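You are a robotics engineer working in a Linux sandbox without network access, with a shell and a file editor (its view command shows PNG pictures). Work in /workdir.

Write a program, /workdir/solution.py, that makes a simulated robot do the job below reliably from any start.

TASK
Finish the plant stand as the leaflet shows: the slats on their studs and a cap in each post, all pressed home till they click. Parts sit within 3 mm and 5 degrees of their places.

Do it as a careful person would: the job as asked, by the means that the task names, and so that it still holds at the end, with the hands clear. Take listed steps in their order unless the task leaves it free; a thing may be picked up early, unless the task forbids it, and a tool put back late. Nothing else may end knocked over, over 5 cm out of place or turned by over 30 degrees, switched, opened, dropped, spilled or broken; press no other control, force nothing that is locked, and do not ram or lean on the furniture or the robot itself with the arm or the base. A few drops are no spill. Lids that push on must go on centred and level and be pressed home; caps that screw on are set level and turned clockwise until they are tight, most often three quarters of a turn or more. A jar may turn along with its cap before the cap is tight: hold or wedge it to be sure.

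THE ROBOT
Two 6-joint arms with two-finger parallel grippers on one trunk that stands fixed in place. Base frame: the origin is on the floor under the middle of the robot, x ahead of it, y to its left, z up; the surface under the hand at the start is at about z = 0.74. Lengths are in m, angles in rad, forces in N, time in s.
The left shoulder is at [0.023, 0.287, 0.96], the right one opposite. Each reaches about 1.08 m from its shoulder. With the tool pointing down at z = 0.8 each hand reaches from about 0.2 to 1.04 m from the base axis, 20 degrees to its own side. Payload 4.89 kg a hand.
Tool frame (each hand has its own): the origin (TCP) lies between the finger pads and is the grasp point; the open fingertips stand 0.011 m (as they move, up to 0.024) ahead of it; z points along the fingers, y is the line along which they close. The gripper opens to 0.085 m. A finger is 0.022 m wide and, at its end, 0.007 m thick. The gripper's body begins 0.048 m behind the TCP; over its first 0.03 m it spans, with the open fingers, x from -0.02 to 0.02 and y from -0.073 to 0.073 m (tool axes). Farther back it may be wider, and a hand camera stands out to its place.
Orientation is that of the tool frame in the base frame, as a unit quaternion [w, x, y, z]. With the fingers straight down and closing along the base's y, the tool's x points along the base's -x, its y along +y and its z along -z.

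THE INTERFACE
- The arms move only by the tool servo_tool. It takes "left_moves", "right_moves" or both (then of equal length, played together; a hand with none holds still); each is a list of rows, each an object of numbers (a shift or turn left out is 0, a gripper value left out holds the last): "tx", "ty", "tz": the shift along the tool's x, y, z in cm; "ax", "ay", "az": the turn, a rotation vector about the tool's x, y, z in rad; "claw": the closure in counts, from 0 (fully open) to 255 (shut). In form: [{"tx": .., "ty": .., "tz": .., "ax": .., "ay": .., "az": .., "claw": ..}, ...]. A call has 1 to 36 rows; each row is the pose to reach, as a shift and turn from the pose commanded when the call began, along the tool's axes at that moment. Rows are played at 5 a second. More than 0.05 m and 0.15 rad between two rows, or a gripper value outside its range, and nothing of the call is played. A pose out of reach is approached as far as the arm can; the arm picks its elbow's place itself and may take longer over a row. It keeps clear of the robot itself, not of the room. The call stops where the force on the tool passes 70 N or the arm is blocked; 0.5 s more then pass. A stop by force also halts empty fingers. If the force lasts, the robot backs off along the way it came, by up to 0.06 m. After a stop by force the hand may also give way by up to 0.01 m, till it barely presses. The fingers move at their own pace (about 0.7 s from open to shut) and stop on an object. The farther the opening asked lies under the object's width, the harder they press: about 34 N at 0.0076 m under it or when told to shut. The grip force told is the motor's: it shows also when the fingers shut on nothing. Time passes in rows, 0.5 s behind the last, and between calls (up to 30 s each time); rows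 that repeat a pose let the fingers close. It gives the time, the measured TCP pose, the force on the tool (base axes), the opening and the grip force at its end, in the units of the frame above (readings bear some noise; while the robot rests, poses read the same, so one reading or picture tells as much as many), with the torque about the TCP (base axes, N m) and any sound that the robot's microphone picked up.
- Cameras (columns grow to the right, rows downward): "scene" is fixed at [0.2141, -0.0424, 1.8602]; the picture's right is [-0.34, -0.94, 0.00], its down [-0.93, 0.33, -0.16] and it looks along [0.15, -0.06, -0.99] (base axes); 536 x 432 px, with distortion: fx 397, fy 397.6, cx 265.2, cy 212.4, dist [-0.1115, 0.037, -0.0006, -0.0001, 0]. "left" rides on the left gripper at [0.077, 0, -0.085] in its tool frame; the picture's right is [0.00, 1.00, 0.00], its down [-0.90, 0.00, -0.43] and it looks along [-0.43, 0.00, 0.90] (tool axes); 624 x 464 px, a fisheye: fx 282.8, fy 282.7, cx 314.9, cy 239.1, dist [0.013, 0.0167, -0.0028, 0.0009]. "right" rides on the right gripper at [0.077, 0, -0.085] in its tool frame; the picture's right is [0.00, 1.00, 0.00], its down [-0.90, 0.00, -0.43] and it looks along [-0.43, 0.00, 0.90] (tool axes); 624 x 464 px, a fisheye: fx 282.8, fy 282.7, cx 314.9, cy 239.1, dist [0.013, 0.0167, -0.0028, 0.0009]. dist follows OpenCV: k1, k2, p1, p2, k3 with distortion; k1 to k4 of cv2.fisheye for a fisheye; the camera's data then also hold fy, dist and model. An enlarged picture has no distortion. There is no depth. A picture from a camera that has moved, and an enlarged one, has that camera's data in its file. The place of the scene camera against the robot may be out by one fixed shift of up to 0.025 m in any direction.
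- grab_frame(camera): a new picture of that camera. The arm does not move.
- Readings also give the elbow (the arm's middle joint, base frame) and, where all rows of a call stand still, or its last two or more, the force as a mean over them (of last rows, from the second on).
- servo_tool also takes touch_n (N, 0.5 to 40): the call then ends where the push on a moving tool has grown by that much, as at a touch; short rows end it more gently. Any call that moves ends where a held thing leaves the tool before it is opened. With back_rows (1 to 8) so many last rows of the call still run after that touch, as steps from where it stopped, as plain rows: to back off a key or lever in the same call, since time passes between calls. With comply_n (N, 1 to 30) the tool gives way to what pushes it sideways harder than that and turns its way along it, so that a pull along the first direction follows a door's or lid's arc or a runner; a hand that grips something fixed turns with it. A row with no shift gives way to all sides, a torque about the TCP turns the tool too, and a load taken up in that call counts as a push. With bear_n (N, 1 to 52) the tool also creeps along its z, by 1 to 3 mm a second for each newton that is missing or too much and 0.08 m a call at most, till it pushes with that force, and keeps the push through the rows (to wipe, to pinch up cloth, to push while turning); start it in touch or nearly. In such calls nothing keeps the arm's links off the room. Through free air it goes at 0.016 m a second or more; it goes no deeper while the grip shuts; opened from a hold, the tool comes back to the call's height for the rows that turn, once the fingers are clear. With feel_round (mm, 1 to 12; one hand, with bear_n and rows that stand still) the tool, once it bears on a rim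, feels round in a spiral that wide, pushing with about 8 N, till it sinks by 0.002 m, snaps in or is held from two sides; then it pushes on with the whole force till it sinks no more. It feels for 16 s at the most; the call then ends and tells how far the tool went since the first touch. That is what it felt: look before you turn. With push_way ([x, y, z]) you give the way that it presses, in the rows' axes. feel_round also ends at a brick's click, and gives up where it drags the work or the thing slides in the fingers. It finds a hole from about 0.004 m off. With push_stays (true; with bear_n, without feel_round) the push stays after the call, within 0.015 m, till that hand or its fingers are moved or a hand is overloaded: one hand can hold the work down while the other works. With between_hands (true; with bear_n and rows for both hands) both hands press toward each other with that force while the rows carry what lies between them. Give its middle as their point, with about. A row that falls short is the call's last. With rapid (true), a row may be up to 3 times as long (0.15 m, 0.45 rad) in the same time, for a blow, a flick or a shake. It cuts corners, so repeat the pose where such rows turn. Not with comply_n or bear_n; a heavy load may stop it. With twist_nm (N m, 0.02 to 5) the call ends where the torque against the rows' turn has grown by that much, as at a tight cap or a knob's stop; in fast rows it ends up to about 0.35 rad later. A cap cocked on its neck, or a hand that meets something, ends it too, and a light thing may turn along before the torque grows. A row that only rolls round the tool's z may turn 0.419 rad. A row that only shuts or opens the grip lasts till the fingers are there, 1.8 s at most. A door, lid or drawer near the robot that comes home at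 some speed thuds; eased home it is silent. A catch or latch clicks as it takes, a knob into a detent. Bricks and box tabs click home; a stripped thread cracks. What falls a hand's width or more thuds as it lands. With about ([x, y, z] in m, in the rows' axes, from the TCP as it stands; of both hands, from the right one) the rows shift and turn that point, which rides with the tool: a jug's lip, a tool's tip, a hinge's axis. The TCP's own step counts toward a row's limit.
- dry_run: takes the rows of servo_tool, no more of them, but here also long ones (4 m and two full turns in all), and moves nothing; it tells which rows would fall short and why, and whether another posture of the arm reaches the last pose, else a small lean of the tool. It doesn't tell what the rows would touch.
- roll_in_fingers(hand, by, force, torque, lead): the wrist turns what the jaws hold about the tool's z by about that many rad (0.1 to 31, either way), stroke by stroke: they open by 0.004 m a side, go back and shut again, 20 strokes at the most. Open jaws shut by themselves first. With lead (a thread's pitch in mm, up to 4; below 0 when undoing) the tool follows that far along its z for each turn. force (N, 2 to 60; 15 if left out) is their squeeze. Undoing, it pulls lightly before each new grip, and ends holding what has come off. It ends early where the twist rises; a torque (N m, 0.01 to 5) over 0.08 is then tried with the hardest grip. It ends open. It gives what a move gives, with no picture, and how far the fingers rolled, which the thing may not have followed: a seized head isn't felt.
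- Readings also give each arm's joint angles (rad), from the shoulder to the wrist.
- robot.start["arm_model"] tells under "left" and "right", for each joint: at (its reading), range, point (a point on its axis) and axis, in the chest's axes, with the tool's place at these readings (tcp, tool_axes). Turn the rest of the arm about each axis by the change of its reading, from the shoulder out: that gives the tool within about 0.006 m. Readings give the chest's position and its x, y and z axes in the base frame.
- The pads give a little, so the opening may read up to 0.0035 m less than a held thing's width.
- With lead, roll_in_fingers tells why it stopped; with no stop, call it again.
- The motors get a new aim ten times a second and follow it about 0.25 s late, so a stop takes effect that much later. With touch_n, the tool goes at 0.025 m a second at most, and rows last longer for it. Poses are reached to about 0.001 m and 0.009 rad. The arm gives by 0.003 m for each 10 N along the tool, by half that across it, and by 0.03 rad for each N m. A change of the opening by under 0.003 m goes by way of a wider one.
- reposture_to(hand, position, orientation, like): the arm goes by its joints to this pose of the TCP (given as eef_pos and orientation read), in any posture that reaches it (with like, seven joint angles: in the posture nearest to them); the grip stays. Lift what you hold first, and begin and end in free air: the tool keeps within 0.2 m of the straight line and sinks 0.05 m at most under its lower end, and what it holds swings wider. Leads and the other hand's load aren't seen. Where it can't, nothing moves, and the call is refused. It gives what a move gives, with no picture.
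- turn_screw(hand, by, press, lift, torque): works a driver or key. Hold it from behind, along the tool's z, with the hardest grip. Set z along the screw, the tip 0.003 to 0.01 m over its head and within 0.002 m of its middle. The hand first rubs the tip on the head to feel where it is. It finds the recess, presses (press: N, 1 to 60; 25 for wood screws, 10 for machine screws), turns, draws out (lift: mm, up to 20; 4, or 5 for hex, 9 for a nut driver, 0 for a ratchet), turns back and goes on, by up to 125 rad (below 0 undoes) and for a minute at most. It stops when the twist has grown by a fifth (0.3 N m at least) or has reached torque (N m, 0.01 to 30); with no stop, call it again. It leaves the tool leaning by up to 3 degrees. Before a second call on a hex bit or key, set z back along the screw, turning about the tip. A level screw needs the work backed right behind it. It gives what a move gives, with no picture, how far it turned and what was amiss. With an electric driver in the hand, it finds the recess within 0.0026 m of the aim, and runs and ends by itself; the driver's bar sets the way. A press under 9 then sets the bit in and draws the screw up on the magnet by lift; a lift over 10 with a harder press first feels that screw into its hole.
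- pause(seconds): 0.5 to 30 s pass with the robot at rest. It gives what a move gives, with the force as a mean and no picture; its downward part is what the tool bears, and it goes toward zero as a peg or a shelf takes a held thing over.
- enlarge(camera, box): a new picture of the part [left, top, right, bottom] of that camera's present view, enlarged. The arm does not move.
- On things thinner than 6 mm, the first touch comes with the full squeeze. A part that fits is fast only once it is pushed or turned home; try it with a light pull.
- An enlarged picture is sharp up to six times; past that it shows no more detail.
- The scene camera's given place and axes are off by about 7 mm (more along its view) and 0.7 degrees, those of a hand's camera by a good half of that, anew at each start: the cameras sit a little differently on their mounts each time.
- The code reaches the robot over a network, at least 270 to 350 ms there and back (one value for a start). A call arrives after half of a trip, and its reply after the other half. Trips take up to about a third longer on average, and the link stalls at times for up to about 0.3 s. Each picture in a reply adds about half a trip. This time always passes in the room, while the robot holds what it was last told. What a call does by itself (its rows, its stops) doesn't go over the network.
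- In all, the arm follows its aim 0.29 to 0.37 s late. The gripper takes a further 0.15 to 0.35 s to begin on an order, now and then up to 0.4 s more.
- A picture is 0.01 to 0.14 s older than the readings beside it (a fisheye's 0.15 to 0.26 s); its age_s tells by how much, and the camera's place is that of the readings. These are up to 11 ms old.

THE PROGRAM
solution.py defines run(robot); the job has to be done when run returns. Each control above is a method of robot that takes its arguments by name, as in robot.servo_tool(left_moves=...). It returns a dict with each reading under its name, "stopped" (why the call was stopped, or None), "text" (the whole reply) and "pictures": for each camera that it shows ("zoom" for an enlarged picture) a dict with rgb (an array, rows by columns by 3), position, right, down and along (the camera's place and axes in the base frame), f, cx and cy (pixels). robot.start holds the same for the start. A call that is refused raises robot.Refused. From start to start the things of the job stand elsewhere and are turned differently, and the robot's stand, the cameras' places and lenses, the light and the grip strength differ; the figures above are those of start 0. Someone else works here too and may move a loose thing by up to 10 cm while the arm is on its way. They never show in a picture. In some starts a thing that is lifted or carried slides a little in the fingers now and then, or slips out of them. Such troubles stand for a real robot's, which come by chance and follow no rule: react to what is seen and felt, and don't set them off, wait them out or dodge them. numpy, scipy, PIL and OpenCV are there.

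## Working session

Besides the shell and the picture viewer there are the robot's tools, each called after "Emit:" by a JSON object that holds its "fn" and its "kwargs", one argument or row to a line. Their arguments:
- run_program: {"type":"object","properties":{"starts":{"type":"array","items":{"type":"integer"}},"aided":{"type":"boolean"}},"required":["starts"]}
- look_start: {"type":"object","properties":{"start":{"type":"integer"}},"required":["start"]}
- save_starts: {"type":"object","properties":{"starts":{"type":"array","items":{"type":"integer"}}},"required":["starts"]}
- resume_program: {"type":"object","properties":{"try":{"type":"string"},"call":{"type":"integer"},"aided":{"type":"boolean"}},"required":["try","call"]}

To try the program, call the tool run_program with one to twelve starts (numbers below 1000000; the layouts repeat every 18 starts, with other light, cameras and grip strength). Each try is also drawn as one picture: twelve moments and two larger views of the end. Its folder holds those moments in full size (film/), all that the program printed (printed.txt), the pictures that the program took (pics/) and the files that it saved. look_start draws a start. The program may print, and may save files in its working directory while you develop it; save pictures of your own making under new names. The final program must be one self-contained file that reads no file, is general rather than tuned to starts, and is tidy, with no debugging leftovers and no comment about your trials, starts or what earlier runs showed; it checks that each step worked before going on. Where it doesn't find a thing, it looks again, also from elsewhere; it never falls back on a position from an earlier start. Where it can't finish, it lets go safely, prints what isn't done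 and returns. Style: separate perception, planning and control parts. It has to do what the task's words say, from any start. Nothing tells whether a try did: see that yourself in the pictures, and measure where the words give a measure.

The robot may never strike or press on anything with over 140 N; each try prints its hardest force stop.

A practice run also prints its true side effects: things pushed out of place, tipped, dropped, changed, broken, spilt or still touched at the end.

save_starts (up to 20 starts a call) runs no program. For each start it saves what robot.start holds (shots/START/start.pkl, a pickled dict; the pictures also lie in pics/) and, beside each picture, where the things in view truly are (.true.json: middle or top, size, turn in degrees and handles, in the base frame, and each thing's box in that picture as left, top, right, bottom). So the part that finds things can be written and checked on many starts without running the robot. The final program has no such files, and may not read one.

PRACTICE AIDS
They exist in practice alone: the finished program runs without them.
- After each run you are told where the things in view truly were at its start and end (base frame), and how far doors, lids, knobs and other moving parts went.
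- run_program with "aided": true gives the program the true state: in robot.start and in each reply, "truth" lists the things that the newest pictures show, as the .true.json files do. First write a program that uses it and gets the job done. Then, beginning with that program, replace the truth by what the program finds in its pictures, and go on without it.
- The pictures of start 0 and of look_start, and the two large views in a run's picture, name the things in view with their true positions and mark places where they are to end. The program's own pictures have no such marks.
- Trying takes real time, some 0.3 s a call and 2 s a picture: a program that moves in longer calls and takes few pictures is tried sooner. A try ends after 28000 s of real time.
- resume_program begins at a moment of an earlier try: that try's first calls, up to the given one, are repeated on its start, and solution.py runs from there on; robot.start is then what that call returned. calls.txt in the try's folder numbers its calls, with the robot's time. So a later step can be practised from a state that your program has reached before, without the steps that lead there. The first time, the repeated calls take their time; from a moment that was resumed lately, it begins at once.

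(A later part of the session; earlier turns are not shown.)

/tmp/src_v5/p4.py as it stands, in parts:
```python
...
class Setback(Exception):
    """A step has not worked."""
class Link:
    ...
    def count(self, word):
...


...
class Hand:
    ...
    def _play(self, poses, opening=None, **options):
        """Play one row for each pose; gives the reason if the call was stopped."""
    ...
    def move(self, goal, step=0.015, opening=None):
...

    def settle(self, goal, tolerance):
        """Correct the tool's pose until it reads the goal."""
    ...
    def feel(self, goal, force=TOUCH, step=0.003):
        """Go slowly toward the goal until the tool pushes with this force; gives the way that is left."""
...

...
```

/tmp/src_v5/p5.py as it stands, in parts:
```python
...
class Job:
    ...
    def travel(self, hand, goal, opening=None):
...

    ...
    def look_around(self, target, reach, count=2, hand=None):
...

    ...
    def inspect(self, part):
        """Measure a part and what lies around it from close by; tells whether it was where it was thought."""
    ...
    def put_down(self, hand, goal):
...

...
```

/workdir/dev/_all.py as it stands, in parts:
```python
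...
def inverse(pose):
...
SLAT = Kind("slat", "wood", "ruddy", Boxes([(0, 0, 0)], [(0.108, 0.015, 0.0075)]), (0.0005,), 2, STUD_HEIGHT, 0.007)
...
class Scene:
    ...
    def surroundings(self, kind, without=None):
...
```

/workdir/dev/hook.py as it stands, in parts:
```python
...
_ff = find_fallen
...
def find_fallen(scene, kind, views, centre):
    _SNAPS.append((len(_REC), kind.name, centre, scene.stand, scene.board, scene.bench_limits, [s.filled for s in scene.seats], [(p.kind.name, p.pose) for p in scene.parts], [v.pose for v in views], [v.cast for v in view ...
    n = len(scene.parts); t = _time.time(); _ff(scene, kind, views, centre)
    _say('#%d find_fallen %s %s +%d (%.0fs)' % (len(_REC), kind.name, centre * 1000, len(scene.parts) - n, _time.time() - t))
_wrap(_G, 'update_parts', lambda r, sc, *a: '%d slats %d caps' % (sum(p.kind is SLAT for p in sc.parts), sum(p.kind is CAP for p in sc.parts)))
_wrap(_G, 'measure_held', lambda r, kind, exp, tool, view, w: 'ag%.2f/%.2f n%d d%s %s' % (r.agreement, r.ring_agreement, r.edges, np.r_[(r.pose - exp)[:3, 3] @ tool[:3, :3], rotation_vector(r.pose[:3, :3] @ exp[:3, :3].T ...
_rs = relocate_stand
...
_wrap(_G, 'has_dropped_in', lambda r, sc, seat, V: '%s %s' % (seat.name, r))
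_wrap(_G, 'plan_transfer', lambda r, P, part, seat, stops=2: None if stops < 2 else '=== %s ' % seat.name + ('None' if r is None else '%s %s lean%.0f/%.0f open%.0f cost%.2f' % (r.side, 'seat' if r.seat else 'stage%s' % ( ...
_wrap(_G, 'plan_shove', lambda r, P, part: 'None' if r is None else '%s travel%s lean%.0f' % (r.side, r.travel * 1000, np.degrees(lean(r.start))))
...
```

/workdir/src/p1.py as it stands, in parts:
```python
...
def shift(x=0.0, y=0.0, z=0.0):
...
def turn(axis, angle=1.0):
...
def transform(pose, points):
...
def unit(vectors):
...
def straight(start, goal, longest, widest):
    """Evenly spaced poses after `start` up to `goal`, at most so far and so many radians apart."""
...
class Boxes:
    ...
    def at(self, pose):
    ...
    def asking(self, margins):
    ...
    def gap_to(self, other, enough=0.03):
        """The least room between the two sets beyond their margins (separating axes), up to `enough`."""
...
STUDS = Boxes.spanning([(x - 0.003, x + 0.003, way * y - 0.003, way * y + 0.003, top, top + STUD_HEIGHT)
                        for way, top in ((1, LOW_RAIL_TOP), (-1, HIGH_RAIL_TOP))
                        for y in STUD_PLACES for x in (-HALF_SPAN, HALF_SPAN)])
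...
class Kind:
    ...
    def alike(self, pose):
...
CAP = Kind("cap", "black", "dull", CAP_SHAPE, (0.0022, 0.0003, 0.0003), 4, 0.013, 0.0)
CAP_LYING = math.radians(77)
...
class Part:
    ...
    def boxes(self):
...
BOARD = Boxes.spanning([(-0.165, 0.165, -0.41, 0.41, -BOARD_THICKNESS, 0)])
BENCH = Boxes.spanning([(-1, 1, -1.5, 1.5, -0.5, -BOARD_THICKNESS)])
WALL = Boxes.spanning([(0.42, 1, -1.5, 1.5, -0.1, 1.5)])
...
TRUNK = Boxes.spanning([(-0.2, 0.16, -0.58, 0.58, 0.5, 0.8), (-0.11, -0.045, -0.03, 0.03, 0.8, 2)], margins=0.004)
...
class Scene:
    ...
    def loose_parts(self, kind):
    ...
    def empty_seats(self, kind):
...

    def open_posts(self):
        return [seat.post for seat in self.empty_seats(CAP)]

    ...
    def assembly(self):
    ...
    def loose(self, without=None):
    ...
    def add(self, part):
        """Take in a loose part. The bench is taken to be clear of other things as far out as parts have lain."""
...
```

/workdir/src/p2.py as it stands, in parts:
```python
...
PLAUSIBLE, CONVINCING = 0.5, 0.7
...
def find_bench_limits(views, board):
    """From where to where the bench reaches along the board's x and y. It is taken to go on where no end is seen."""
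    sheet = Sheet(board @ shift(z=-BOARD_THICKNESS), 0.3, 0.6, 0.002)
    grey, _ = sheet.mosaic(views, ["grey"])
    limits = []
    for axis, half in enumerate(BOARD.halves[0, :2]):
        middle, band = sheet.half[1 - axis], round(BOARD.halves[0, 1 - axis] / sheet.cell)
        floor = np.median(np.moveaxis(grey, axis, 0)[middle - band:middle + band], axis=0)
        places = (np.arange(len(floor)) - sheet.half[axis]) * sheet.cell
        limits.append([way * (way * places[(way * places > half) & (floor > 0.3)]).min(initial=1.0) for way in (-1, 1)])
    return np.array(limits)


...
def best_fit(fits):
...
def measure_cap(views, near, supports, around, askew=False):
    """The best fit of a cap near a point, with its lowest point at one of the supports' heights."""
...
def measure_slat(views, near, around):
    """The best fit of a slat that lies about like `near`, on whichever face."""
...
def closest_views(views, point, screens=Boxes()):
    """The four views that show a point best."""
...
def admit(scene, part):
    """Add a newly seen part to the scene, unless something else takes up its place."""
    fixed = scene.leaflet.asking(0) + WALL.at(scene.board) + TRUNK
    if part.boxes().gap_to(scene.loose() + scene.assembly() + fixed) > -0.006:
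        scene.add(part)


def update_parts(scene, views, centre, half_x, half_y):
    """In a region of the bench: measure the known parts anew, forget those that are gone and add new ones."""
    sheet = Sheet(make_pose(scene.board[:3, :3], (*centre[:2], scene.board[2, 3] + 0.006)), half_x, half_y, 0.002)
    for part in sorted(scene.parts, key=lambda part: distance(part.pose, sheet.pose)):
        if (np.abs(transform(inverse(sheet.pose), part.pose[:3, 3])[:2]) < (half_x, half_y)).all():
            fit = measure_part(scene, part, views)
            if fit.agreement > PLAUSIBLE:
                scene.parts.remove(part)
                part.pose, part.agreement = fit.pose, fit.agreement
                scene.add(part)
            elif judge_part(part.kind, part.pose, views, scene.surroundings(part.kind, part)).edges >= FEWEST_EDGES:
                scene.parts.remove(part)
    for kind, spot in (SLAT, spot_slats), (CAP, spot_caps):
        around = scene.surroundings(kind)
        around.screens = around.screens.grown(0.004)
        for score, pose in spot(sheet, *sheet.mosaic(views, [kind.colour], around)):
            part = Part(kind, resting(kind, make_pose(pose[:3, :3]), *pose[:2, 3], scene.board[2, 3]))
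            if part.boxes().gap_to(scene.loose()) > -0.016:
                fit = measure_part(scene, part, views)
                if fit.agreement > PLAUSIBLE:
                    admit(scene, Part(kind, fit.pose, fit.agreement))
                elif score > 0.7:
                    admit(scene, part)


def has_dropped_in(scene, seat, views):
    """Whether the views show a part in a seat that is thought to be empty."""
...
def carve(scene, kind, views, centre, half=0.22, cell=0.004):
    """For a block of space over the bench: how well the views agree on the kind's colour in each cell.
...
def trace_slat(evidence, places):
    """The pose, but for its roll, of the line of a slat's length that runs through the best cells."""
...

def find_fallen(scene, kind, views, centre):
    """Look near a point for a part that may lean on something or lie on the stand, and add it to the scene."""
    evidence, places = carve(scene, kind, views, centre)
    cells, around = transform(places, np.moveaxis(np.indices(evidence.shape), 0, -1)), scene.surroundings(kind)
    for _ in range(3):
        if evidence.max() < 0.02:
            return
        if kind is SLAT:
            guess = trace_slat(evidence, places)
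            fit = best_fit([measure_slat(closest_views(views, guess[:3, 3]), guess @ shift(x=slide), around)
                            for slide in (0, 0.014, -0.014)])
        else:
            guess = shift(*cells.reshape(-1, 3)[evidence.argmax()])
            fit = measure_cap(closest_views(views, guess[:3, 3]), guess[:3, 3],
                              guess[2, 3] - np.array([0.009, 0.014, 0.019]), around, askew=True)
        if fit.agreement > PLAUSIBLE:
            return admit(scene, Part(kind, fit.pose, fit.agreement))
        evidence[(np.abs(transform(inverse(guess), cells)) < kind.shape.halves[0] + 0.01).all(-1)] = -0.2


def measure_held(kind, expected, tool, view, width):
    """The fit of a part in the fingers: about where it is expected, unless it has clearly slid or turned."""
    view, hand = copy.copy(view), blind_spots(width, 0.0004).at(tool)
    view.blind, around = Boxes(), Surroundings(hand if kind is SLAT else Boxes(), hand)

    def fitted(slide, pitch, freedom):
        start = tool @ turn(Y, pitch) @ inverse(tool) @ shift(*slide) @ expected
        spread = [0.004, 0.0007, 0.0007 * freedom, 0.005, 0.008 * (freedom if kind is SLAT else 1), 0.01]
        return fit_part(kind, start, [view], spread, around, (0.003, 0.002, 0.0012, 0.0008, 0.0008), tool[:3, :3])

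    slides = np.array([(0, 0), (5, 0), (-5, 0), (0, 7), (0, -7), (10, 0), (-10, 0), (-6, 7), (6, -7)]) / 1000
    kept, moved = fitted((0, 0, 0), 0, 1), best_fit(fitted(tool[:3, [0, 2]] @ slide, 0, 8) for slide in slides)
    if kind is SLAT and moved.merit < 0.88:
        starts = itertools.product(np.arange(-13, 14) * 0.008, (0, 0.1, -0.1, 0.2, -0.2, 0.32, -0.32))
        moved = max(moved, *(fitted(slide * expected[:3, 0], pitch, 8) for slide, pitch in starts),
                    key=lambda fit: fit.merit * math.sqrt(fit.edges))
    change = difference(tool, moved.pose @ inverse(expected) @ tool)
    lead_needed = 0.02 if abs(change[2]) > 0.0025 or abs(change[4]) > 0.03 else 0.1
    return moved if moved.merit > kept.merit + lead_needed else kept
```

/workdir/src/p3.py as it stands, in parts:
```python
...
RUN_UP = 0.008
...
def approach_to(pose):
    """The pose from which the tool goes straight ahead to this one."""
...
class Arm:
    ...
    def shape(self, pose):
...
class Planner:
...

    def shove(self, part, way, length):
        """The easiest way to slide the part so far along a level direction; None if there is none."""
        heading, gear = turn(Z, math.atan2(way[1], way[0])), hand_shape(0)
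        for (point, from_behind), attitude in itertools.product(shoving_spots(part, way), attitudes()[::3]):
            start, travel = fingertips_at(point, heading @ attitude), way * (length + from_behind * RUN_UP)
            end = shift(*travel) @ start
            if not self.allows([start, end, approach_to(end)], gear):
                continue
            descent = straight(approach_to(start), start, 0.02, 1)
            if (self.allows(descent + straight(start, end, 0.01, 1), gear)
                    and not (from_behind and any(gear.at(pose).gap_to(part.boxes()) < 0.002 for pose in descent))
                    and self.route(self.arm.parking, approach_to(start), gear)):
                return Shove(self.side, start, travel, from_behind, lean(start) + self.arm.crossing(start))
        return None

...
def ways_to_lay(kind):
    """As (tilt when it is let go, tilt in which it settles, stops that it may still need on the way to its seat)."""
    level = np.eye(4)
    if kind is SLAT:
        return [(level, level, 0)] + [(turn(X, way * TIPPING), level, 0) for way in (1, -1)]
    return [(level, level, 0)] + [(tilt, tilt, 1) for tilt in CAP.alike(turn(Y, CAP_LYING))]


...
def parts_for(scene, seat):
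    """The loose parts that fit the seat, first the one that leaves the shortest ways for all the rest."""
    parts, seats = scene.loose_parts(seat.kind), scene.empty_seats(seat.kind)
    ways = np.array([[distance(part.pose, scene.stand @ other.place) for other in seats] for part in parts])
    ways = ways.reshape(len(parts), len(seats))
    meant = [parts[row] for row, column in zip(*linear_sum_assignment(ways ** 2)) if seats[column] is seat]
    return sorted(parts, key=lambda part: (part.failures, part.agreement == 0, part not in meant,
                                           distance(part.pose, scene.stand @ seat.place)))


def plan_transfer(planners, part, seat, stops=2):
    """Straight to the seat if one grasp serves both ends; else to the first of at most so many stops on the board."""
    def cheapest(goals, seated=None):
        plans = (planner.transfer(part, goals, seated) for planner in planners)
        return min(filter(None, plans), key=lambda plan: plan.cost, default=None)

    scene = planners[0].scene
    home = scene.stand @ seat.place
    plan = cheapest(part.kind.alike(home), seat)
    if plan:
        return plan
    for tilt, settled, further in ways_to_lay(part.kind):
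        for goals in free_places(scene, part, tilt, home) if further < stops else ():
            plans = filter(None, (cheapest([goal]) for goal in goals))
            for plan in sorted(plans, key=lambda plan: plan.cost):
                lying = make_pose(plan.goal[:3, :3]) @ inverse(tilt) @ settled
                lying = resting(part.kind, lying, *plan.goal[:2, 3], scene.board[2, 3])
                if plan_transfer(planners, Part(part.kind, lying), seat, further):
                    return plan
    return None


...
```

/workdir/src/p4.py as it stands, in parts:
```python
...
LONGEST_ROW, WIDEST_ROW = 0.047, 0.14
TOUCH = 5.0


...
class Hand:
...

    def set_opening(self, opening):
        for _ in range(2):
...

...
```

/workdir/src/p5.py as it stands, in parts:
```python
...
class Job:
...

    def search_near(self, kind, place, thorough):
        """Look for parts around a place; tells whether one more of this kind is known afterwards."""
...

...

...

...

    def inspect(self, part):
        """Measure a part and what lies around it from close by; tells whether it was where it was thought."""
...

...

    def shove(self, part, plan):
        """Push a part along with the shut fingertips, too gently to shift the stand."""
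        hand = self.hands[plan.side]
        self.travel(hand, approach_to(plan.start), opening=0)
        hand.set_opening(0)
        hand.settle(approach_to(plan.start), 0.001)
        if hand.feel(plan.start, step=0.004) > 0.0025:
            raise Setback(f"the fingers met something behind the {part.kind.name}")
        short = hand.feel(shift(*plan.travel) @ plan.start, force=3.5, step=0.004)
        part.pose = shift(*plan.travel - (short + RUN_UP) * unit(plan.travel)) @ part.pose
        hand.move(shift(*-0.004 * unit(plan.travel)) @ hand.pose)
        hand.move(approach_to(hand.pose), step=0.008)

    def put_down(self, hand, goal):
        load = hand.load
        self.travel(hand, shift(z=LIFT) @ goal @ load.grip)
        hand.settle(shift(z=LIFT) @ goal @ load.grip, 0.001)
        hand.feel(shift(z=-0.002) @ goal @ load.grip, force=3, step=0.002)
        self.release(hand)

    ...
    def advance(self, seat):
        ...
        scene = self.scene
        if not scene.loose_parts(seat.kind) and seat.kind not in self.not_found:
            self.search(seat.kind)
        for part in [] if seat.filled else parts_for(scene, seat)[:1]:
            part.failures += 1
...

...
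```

```bash
cd /workdir; python3 - <<'E'
def sub(f,a,b,n=1):
    s=open(f).read(); assert s.count(a)==n,(f,a,s.count(a)); open(f,'w').write(s.replace(a,b))
# shapes
f='src/p1.py'
sub(f,'''    def open_posts(self):''','''    def missing(self, kind):
        """How many parts of this kind are not known for certain."""
        return len(self.empty_seats(kind)) - sum(part.agreement > 0 for part in self.loose_parts(kind))

    def open_posts(self):''')
# perception
f='src/p2.py'
sub(f,'''        floor = np.median(np.moveaxis(grey, axis, 0)[middle - band:middle + band], axis=0)
''','''        floor = np.median(np.moveaxis(grey, axis, 0)[middle - band:middle + band], axis=0)
        floor = ndimage.grey_opening(floor, round(0.04 / sheet.cell))
''')
sub(f,'''    """Add a newly seen part to the scene, unless something else takes up its place."""
    fixed = scene.leaflet.asking(0) + WALL.at(scene.board) + TRUNK
    if part.boxes().gap_to(scene.loose() + scene.assembly() + fixed) > -0.006:
        scene.add(part)
''','''    """Add a newly seen part to the scene, unless something else takes up its place or nothing holds it up."""
    others = scene.loose() + scene.assembly() + scene.leaflet.asking(0) + WALL.at(scene.board) + TRUNK
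    supports = others + STUDS.at(scene.stand) + (BOARD + BENCH).at(scene.board)
    if part.boxes().gap_to(others) > -0.006 and part.boxes().gap_to(supports) < 0.011:
        scene.add(part)
''')
sub(f,'''            return admit(scene, Part(kind, fit.pose, fit.agreement))
''','''            admit(scene, Part(kind, fit.pose, fit.agreement))
''')
sub(f,'''    for _ in range(3):
        if evidence.max() < 0.02:
            return
''','''    missing = scene.missing(kind)
    for _ in range(3):
        if evidence.max() < 0.02 or scene.missing(kind) < missing:
            return
''')
# planning
f='src/p3.py'
sub(f,'''    return [(level, level, 0)] + [(tilt, tilt, 1) for tilt in CAP.alike(turn(Y, CAP_LYING))]
''','''    rests = [(level, 0), *((tilt, 1) for tilt in CAP.alike(turn(Y, CAP_LYING))), (turn(Y, math.pi), 2)]
    return [(tilt, tilt, stops) for tilt, stops in rests]
''')
sub(f,'def plan_transfer(planners, part, seat, stops=2):','def plan_transfer(planners, part, seat, stops=3):')
# control
f='src/p4.py'
sub(f,'''    def set_opening(self, opening):''','''    def drag(self, travel):
        """Bear down on what is under the fingertips and draw it along."""
        start = self.pose
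        path = [start] * 2 + straight(start, shift(*travel) @ start, 0.004, 1)
        for first in range(0, len(path), 30):
            self._play(path[first:first + 30], bear_n=BEARING, push_way=(-Z @ start[:3, :3]).tolist())

    def set_opening(self, opening):''')
sub(f,"TOUCH = 5.0\n","TOUCH, BEARING = 5.0, 4.0\n")
# job
f='src/p5.py'
s=open(f).read()
a=s.index('    def search_near('); b=s.index('    def inspect(')
s=s[:a]+'''    def verify(self, parts):
        """Inspect parts that have only been seen from afar, where other things can look like one."""
        for part in parts:
            if part in self.scene.parts:
                with contextlib.suppress(Setback):
                    self.inspect(part)

    def search_near(self, kind, place, thorough):
        """Look around a place for a missing part; tells whether one has been found."""
        scene, target = self.scene, np.array([*place[:2], self.scene.board[2, 3] + 0.04])
        missing, known = scene.missing(kind), scene.loose_parts(kind)
        views = self.look_around(target, 0.3, count=4 if thorough else 2)
        update_parts(scene, views, target, 0.25, 0.25)
        self.verify([part for part in scene.loose_parts(kind) if part not in known])
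        for seat in scene.empty_seats(kind) if thorough else ():
            seat.filled = scene.missing(kind) >= missing and has_dropped_in(scene, seat, views)
        if thorough and scene.missing(kind) >= missing:
            scene.parts = [part for part in scene.parts if part.agreement > 0 or part in known or part.kind is not kind]
            known = scene.loose_parts(kind)
            find_fallen(scene, kind, views, target)
            self.verify([part for part in scene.loose_parts(kind) if part not in known])
        return scene.missing(kind) < missing

    def search(self, kind):
        """Go over the whole work place for a missing part, first briefly and then from all sides."""
        scene, missing = self.scene, self.scene.missing(kind)
        self.verify([part for part in scene.loose_parts(kind) if part.agreement == 0])
        places = [(x, y, 0) for x, way in ((-0.12, 1), (0.14, -1)) for y in way * np.array([0.42, 0.14, -0.14, -0.42])]
        for thorough, place in itertools.product((False, True), places):
            if scene.missing(kind) < missing:
                return
            with contextlib.suppress(Setback):
                self.search_near(kind, transform(scene.board, place), thorough)
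        if scene.missing(kind) >= missing:
            self.not_found.add(kind)

'''+s[b:]
a=s.index('    def shove('); b=s.index('    def put_down(')
s=s[:a]+'''    def shove(self, part, plan):
        """Slide a part along with the shut fingertips, too gently to shift the stand."""
        hand, way = self.hands[plan.side], unit(plan.travel)
        self.travel(hand, approach_to(plan.start), opening=0)
        hand.set_opening(0)
        hand.settle(approach_to(plan.start), 0.001)
        if hand.feel(plan.start, force=3, step=0.004) > 0.003:
            raise Setback(f"the fingers met something on their way to the {part.kind.name}")
        if plan.from_behind:
            hand.feel(shift(*plan.travel) @ plan.start, force=3.5, step=0.004)
        elif hand.feel(shift(z=-0.007) @ plan.start, force=2, step=0.002) > 0.002:
            hand.drag(plan.travel)
        else:
            raise Setback(f"the {part.kind.name} is not under the fingertips")
        part.pose = shift(*way * ((hand.pose - plan.start)[:3, 3] @ way - plan.from_behind * RUN_UP)) @ part.pose
        hand.move(shift(*-0.004 * way if plan.from_behind else 0.004 * Z) @ hand.pose)
        hand.move(approach_to(hand.pose), step=0.008)

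'''+s[b:]
open(f,'w').write(s)
sub(f,'''        if not scene.loose_parts(seat.kind) and seat.kind not in self.not_found:
            self.search(seat.kind)
''','''        at_hand = any(part.agreement > 0 and part.failures < 3 for part in scene.loose_parts(seat.kind))
        if not at_hand and scene.missing(seat.kind) > 0 and seat.kind not in self.not_found:
            self.search(seat.kind)
''')
E
sed -i 's/lambda r, P, part, seat, stops=2: None if stops < 2/lambda r, P, part, seat, stops=3: None if stops < 3/; s/travel%s lean%.0f. % (r.side, r.travel/behind%s travel%s lean%.0f'"'"' % (r.side, r.from_behind, r.travel/' dev/hook.py; grep -n "plan_shove" dev/hook.py; python3 dev/b6.py 11 17 24 33 2; awk 'length>120' src/p?.py
```

```text
67:_wrap(_G, 'plan_shove', lambda r, P, part: 'None' if r is None else '%s behind%s travel%s lean%.0f' % (r.side, r.from_behind, r.travel * 1000, np.degrees(lean(r.start))))
11 [-0.206  1.    -0.47   1.   ] 12 rms1.3 19s
    bad cap [ 0.275 -0.233  0.757] [ 0.5  0.9 -1.5] -77 0
17 [-0.206  1.    -0.47   1.   ] 12 rms1.0 23s
    bad slat [ 0.49  -0.334  0.757] [ 0.1  1.  -0. ] 180 180
    bad cap [0.26  0.171 0.753] [-1.2  2.1 -0.3] 0 0
24 [-0.206  1.    -0.47   1.   ] 12 rms1.2 20s
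33 [-0.206  1.    -0.472  1.   ] 12 rms0.7 20s
2 [-0.208  1.    -0.47   1.   ] 12 rms1.0 20s
```

```bash
cd /workdir; python3 - <<'E'
def sub(f,a,b,n=1):
    s=open(f).read(); assert s.count(a)==n,(f,a,s.count(a)); open(f,'w').write(s.replace(a,b))
sub('src/p5.py','''            scene.parts = [part for part in scene.parts if part.agreement > 0 or part in known or part.kind is not kind]
            known = scene.loose_parts(kind)
            find_fallen(scene, kind, views, target)
            self.verify([part for part in scene.loose_parts(kind) if part not in known])
''','''            self.verify(find_fallen(scene, kind, views, target))
''')
s=open('src/p2.py').read()
a=s.index('def find_fallen('); b=s.index('def measure_held(')
s=s[:a]+'''def find_fallen(scene, kind, views, centre):
    """Look near a point for a part that may lean on something or lie on the stand; gives what is new to the scene."""
    doubtful, found = [part for part in scene.parts if part.agreement == 0], []
    scene.parts = [part for part in scene.parts if part.agreement > 0]
    evidence, places = carve(scene, kind, views, centre)
    cells, around = transform(places, np.moveaxis(np.indices(evidence.shape), 0, -1)), scene.surroundings(kind)
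    for _ in range(3):
        if found or evidence.max() < 0.02:
            break
        if kind is SLAT:
            guess = trace_slat(evidence, places)
            fit = best_fit([measure_slat(closest_views(views, guess[:3, 3]), guess @ shift(x=slide), around)
                            for slide in (0, 0.014, -0.014)])
        else:
            guess = shift(*cells.reshape(-1, 3)[evidence.argmax()])
            fit = measure_cap(closest_views(views, guess[:3, 3]), guess[:3, 3],
                              guess[2, 3] - np.array([0.009, 0.014, 0.019]), around, askew=True)
        part = Part(kind, fit.pose, fit.agreement)
        if part.agreement > PLAUSIBLE and admit(scene, part):
            found.append(part)
        evidence[(np.abs(transform(inverse(guess), cells)) < kind.shape.halves[0] + 0.01).all(-1)] = -0.2
    for part in doubtful:
        admit(scene, part)
    return found


'''+s[b:]
open('src/p2.py','w').write(s)
sub('src/p2.py','''    if part.boxes().gap_to(others) > -0.006 and part.boxes().gap_to(supports) < 0.011:
        scene.add(part)
''','''    if part.boxes().gap_to(others) > -0.006 and part.boxes().gap_to(supports) < 0.011:
        scene.add(part)
    return part in scene.parts
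''')
sub('src/p3.py','(part.failures, part.agreement == 0, part not in meant,','(part.agreement == 0, part.failures, part not in meant,')
sub('dev/hook.py','t = _time.time(); _ff(scene, kind, views, centre)','t = _time.time(); r = _ff(scene, kind, views, centre)')
sub('dev/hook.py',"len(scene.parts) - n, _time.time() - t))\n","len(scene.parts) - n, _time.time() - t))\n    return r\n")
E
awk 'length>120' src/p?.py; dev/build.sh 1300 dev/x_stress.py
```

```text
2301 solution.py
```

Emit:
{"fn": "run_program", "kwargs": {
  "starts": [6,11,20],
  "aided": true
}}

```text
start 6: the program ran to its end; ended at 2354 s after 822 calls; force stops 0; side effects: none; picture: runs/019_start6/film.png
truly, at the start (base frame, m): wooden slat middle [0.902, 0.067, 0.757], turned -135.0 degrees; wooden slat middle [0.948, 0.113, 0.757], turned -135.0 degrees; wooden slat middle [0.971, 0.285, 0.747], turned 45.0 degrees; wooden slat middle [0.555, -0.279, 0.757], turned -135.0 degrees; wooden slat middle [0.509, -0.325, 0.757], turned -135.0 degrees; wooden slat middle [0.37, -0.349, 0.754], turned 54.0 degrees; square tube cap middle [0.813, 0.31, 0.752], turned -84.0 degrees; square tube cap middle [0.984, 0.2, 0.761], turned 31.0 degrees; square tube cap middle [0.679, 0.082, 0.761], turned -109.0 degrees; square tube cap middle [0.438, -0.127, 0.761], turned 31.0 degrees; square tube cap middle [0.431, -0.195, 0.761], turned -162.0 degrees; square tube cap middle [0.595, -0.032, 0.761], turned -50.0 degrees; stand frame middle [0.721, -0.099, 0.823], turned -135.0 degrees; stand leaflet middle [0.856, -0.383, 0.873], turned -141.0 degrees
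truly, at the end (base frame, m): wooden slat middle [0.748, -0.072, 0.823], turned -135.0 degrees; wooden slat middle [0.781, -0.039, 0.823], turned -135.0 degrees; wooden slat middle [0.814, -0.006, 0.822], turned 45.0 degrees; wooden slat middle [0.662, -0.134, 0.828], turned 65.0 degrees; wooden slat middle [0.694, -0.126, 0.883], turned -135.0 degrees; wooden slat middle [0.628, -0.192, 0.883], turned 45.0 degrees; square tube cap middle [0.937, -0.005, 0.762], turned -102.0 degrees; square tube cap middle [0.909, -0.046, 0.835], turned 45.0 degrees; square tube cap middle [0.788, -0.166, 0.895], turned -136.0 degrees; square tube cap middle [0.668, -0.287, 0.895], turned 135.0 degrees; square tube cap middle [0.654, -0.032, 0.895], turned -135.0 degrees; square tube cap middle [0.774, 0.088, 0.835], turned -45.0 degrees
truly, parts that move: fittings carton right bottom flap turns from 90 (shut) to 0 (open) degrees: -0 at the start, -0 to -0 on the way, -0 at the end; fittings carton right wall turns from 90 (shut) to 0 (open) degrees: 2 at the start, 2 to 2 on the way, 2 at the end; fittings carton back bottom flap turns from 90 (shut) to 0 (open) degrees: 0 at the start, 0 to 0 on the way, 0 at the end; fittings carton back wall turns from 90 (shut) to 0 (open) degrees: 178 at the start, 178 to 178 on the way, 178 at the end; fittings carton back top flap turns from 90 (shut) to 0 (open) degrees: 0 at the start, 0 to 0 on the way, 0 at the end; fittings carton right top flap turns from 90 (shut) to 0 (open) degrees: -0 at the start, -0 to -0 on the way, -0 at the end
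#152 low slat 3: the slat has left the fingers
#211 low slat 3: the slat has left the fingers
#352 high slat 3: the slat has left the fingers
#370 high slat 3: there is no way to take that slat
#375 high slat 3: there is no way to take that slat
#380 high slat 3: there is no way to take that slat
#385 high slat 3: there is no way to take that slat
#390 high slat 3: there is no way to take that slat
#395 high slat 3: there is no way to take that slat
#400 high slat 3: there is no way to take that slat
#405 high slat 3: there is no way to take that slat
#410 high slat 3: there is no way to take that slat
#415 high slat 3: there is no way to take that slat
#420 high slat 3: there is no way to take that slat
#480 cap 2: the cap has left the fingers
#507 cap 2: there is no way to take that cap
#557 cap 3: there is no way to take that cap
#574 cap 3: the cap has left the fingers
#658 cap 5: there is no way to take that cap
#662 cap 5: there is no way to take that cap
#776 cap 6: there is no way to take that cap
#780 cap 6: there is no way to take that cap
#784 cap 6: there is no way to take that cap
#788 cap 6: there is no way to take that cap
#792 cap 6: there is no way to take that cap
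#796 cap 6: there is no way to take that cap
#800 cap 6: there is no way to take that cap
#804 cap 6: there is no way to take that cap
#808 cap 6: there is no way to take that cap
#812 cap 6: there is no way to take that cap
#816 cap 6: there is no way to take that cap
#820 cap 6: there is no way to take that cap
#822 Not mounted: high slat 3, cap 6
calls 822

start 11: the program ran to its end; ended at 1971 s after 632 calls; force stops 0; side effects: none; picture: runs/019_start11/film.png
truly, at the start (base frame, m): wooden slat middle [0.902, 0.067, 0.757], turned -135.0 degrees; wooden slat middle [0.948, 0.113, 0.757], turned -135.0 degrees; wooden slat middle [0.994, 0.159, 0.757], turned -135.0 degrees; wooden slat middle [0.555, -0.279, 0.757], turned -135.0 degrees; wooden slat middle [0.509, -0.325, 0.757], turned -135.0 degrees; wooden slat middle [0.478, -0.449, 0.754], turned -135.0 degrees; square tube cap middle [0.939, 0.314, 0.751], turned 106.0 degrees; square tube cap middle [1.032, 0.203, 0.751], turned -162.0 degrees; square tube cap middle [0.701, 0.108, 0.761], turned -88.0 degrees; square tube cap middle [0.275, -0.234, 0.752], turned -37.0 degrees; square tube cap middle [0.523, -0.083, 0.761], turned -173.0 degrees; square tube cap middle [0.384, -0.127, 0.752], turned 54.0 degrees; stand frame middle [0.721, -0.099, 0.823], turned -135.0 degrees; stand parts board middle [0.704, -0.081, 0.745], turned -135.0 degrees; stand leaflet middle [0.944, -0.259, 0.873], turned -133.0 degrees
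truly, at the end (base frame, m): wooden slat middle [0.682, -0.19, 0.835], turned -112.0 degrees; wooden slat middle [0.814, -0.006, 0.823], turned -135.0 degrees; wooden slat middle [0.748, -0.072, 0.823], turned -135.0 degrees; wooden slat middle [0.694, -0.126, 0.883], turned -135.0 degrees; wooden slat middle [0.781, -0.039, 0.823], turned -135.0 degrees; wooden slat middle [0.627, -0.193, 0.883], turned -135.0 degrees; square tube cap middle [0.774, 0.088, 0.835], turned 135.0 degrees; square tube cap middle [0.908, -0.046, 0.835], turned -45.0 degrees; square tube cap middle [0.654, -0.032, 0.895], turned -135.0 degrees; square tube cap middle [0.533, -0.152, 0.895], turned 135.0 degrees; square tube cap middle [0.788, -0.167, 0.895], turned -135.0 degrees; square tube cap middle [0.668, -0.287, 0.895], turned 46.0 degrees
truly, parts that move: fittings carton right bottom flap turns from 90 (shut) to 0 (open) degrees: -0 at the start, -0 to -0 on the way, -0 at the end; fittings carton right wall turns from 90 (shut) to 0 (open) degrees: 2 at the start, 2 to 2 on the way, 2 at the end; fittings carton back bottom flap turns from 90 (shut) to 0 (open) degrees: 0 at the start, 0 to 0 on the way, 0 at the end
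#106 low slat 1: the fingers met something on their way to the slat
#119 low slat 1: the slat has left the fingers
#282 high slat 3: the slat has left the fingers
#305 high slat 3: there is no way to take that slat
#309 high slat 3: there is no way to take that slat
#314 high slat 3: there is no way to take that slat
#319 high slat 3: there is no way to take that slat
#323 high slat 3: there is no way to take that slat
#328 high slat 3: there is no way to take that slat
#333 high slat 3: there is no way to take that slat
#337 high slat 3: there is no way to take that slat
#342 high slat 3: there is no way to take that slat
#347 high slat 3: there is no way to take that slat
#351 high slat 3: there is no way to take that slat
#370 cap 1: the cap has left the fingers
#593 cap 6: the cap has left the fingers
#632 Not mounted: high slat 3
calls 632

start 20: the program ran to its end; ended at 3650 s after 1300 calls; force stops 0; side effects: ps plug0 on the floor; ps plug1 on the floor; picture: runs/019_start20/film.png
truly, at the start (base frame, m): wooden slat middle [0.54, 0.235, 0.757], turned -90.0 degrees; wooden slat middle [0.59, 0.3, 0.757], turned -96.0 degrees; wooden slat middle [0.54, 0.365, 0.757], turned -90.0 degrees; wooden slat middle [0.54, -0.255, 0.757], turned -90.0 degrees; wooden slat middle [0.54, -0.32, 0.757], turned -90.0 degrees; wooden slat middle [0.54, -0.385, 0.757], turned -90.0 degrees; square tube cap middle [0.574, 0.433, 0.751], turned 89.0 degrees; square tube cap middle [0.352, 0.319, 0.761], turned -70.0 degrees; square tube cap middle [0.371, 0.428, 0.752], turned 9.0 degrees; square tube cap middle [0.31, -0.122, 0.752], turned 92.0 degrees; square tube cap middle [0.57, -0.459, 0.751], turned -107.0 degrees; square tube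 cap middle [0.621, -0.435, 0.751], turned -151.0 degrees; stand leaflet middle [0.826, -0.05, 0.873], turned -81.0 degrees; stand frame middle [0.53, -0.01, 0.823], turned -90.0 degrees; stand parts board middle [0.505, -0.01, 0.745], turned -90.0 degrees; red tape gun middle [0.514, 0.564, 0.769], turned 10.0 degrees
truly, at the end (base frame, m): wooden slat middle [0.539, 0.083, 0.848], turned -91.0 degrees; wooden slat middle [0.525, 0.027, 0.823], turned -89.0 degrees; wooden slat middle [0.524, 0.122, 0.823], turned -89.0 degrees; wooden slat middle [0.352, 0.054, 0.814], turned 91.0 degrees; wooden slat middle [0.5, 0.092, 0.806], turned 1.0 degrees; wooden slat middle [0.526, 0.07, 0.835], turned -87.0 degrees; square tube cap middle [0.129, 0.865, 0.012], turned 179.0 degrees; square tube cap middle [0.618, 0.162, 0.835], turned -89.0 degrees; square tube cap middle [0.31, -0.122, 0.752], turned 92.0 degrees; square tube cap middle [0.57, -0.459, 0.751], turned -107.0 degrees; square tube cap middle [0.621, -0.435, 0.751], turned -151.0 degrees; stand leaflet middle [0.826, -0.05, 0.873], turned -81.0 degrees; stand frame middle [0.526, -0.01, 0.823], turned -89.0 degrees; red tape gun middle [0.514, 0.564, 0.769], turned 10.0 degrees
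truly, parts that move: fittings carton right bottom flap turns from 90 (shut) to 0 (open) degrees: -0 at the start, -0 to -0 on the way, -0 at the end; fittings carton right wall turns from 90 (shut) to 0 (open) degrees: 2 at the start, 2 to 2 on the way, 2 at the end; fittings carton back bottom flap turns from 90 (shut) to 0 (open) degrees: 0 at the start, 0 to 0 on the way, 0 at the end; fittings carton right top flap turns from 90 (shut) to 0 (open) degrees: -0 at the start, -0 to -0 on the way, -0 at the end; fittings carton back top flap turns from 90 (shut) to 0 (open) degrees: 0 at the start, 0 to 0 on the way, 0 at the end; fittings carton back wall turns from 90 (shut) to 0 (open) degrees: 178 at the start, 178 to 178 on the way, 178 at the end
gers
#243 low slat 3: the slat cannot be set in as it is held
#243 there is no place to lay the slat down
#243 there is no place to lay the slat down
#243 there is no place to lay the slat down
#386 low slat 3: low slat 3 stands 9 mm off its height
#429 low slat 3: the slat has left the fingers
#488 low slat 3: the slat is not under the fingertips
#497 low slat 3: the slat is not under the fingertips
#506 high slat 1: the slat is not under the fingertips
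#515 high slat 1: the slat is not under the fingertips
#652 high slat 1: the slat is not under the fingertips
#661 high slat 1: the slat is not under the fingertips
#670 high slat 1: the slat is not under the fingertips
#679 high slat 1: the slat is not under the fingertips
#691 high slat 1: the slat is not under the fingertips
#701 high slat 1: the slat is not under the fingertips
#710 high slat 1: the slat is not under the fingertips
#720 high slat 1: the slat is not under the fingertips
#729 high slat 1: the slat is not under the fingertips
#739 high slat 1: the slat is not under the fingertips
#748 high slat 2: the slat is not under the fingertips
#757 high slat 2: the slat is not under the fingertips
#766 high slat 2: the slat is not under the fingertips
#775 high slat 2: the slat is not under the fingertips
#784 high slat 2: the slat is not under the fingertips
#794 high slat 2: the slat is not under the fingertips
#805 high slat 2: the slat is not under the fingertips
#814 high slat 2: the slat is not under the fingertips
#823 high slat 2: the slat is not under the fingertips
#832 high slat 2: the slat is not under the fingertips
#842 high slat 2: the slat is not under the fingertips
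#851 high slat 2: the slat is not under the fingertips
#860 high slat 3: the slat is not under the fingertips
#871 high slat 3: the slat is not under the fingertips
#880 high slat 3: the slat is not under the fingertips
#890 high slat 3: the slat is not under the fingertips
#899 high slat 3: the slat is not under the fingertips
#908 high slat 3: the slat is not under the fingertips
#917 high slat 3: the slat is not under the fingertips
#926 high slat 3: the slat is not under the fingertips
#935 high slat 3: the slat is not under the fingertips
#944 high slat 3: the slat is not under the fingertips
#953 high slat 3: the slat is not under the fingertips
#962 high slat 3: the slat is not under the fingertips
#976 cap 1: the cap has left the fingers
#1190 cap 2: the cap has left the fingers
cut at the call limit
calls 1300
```

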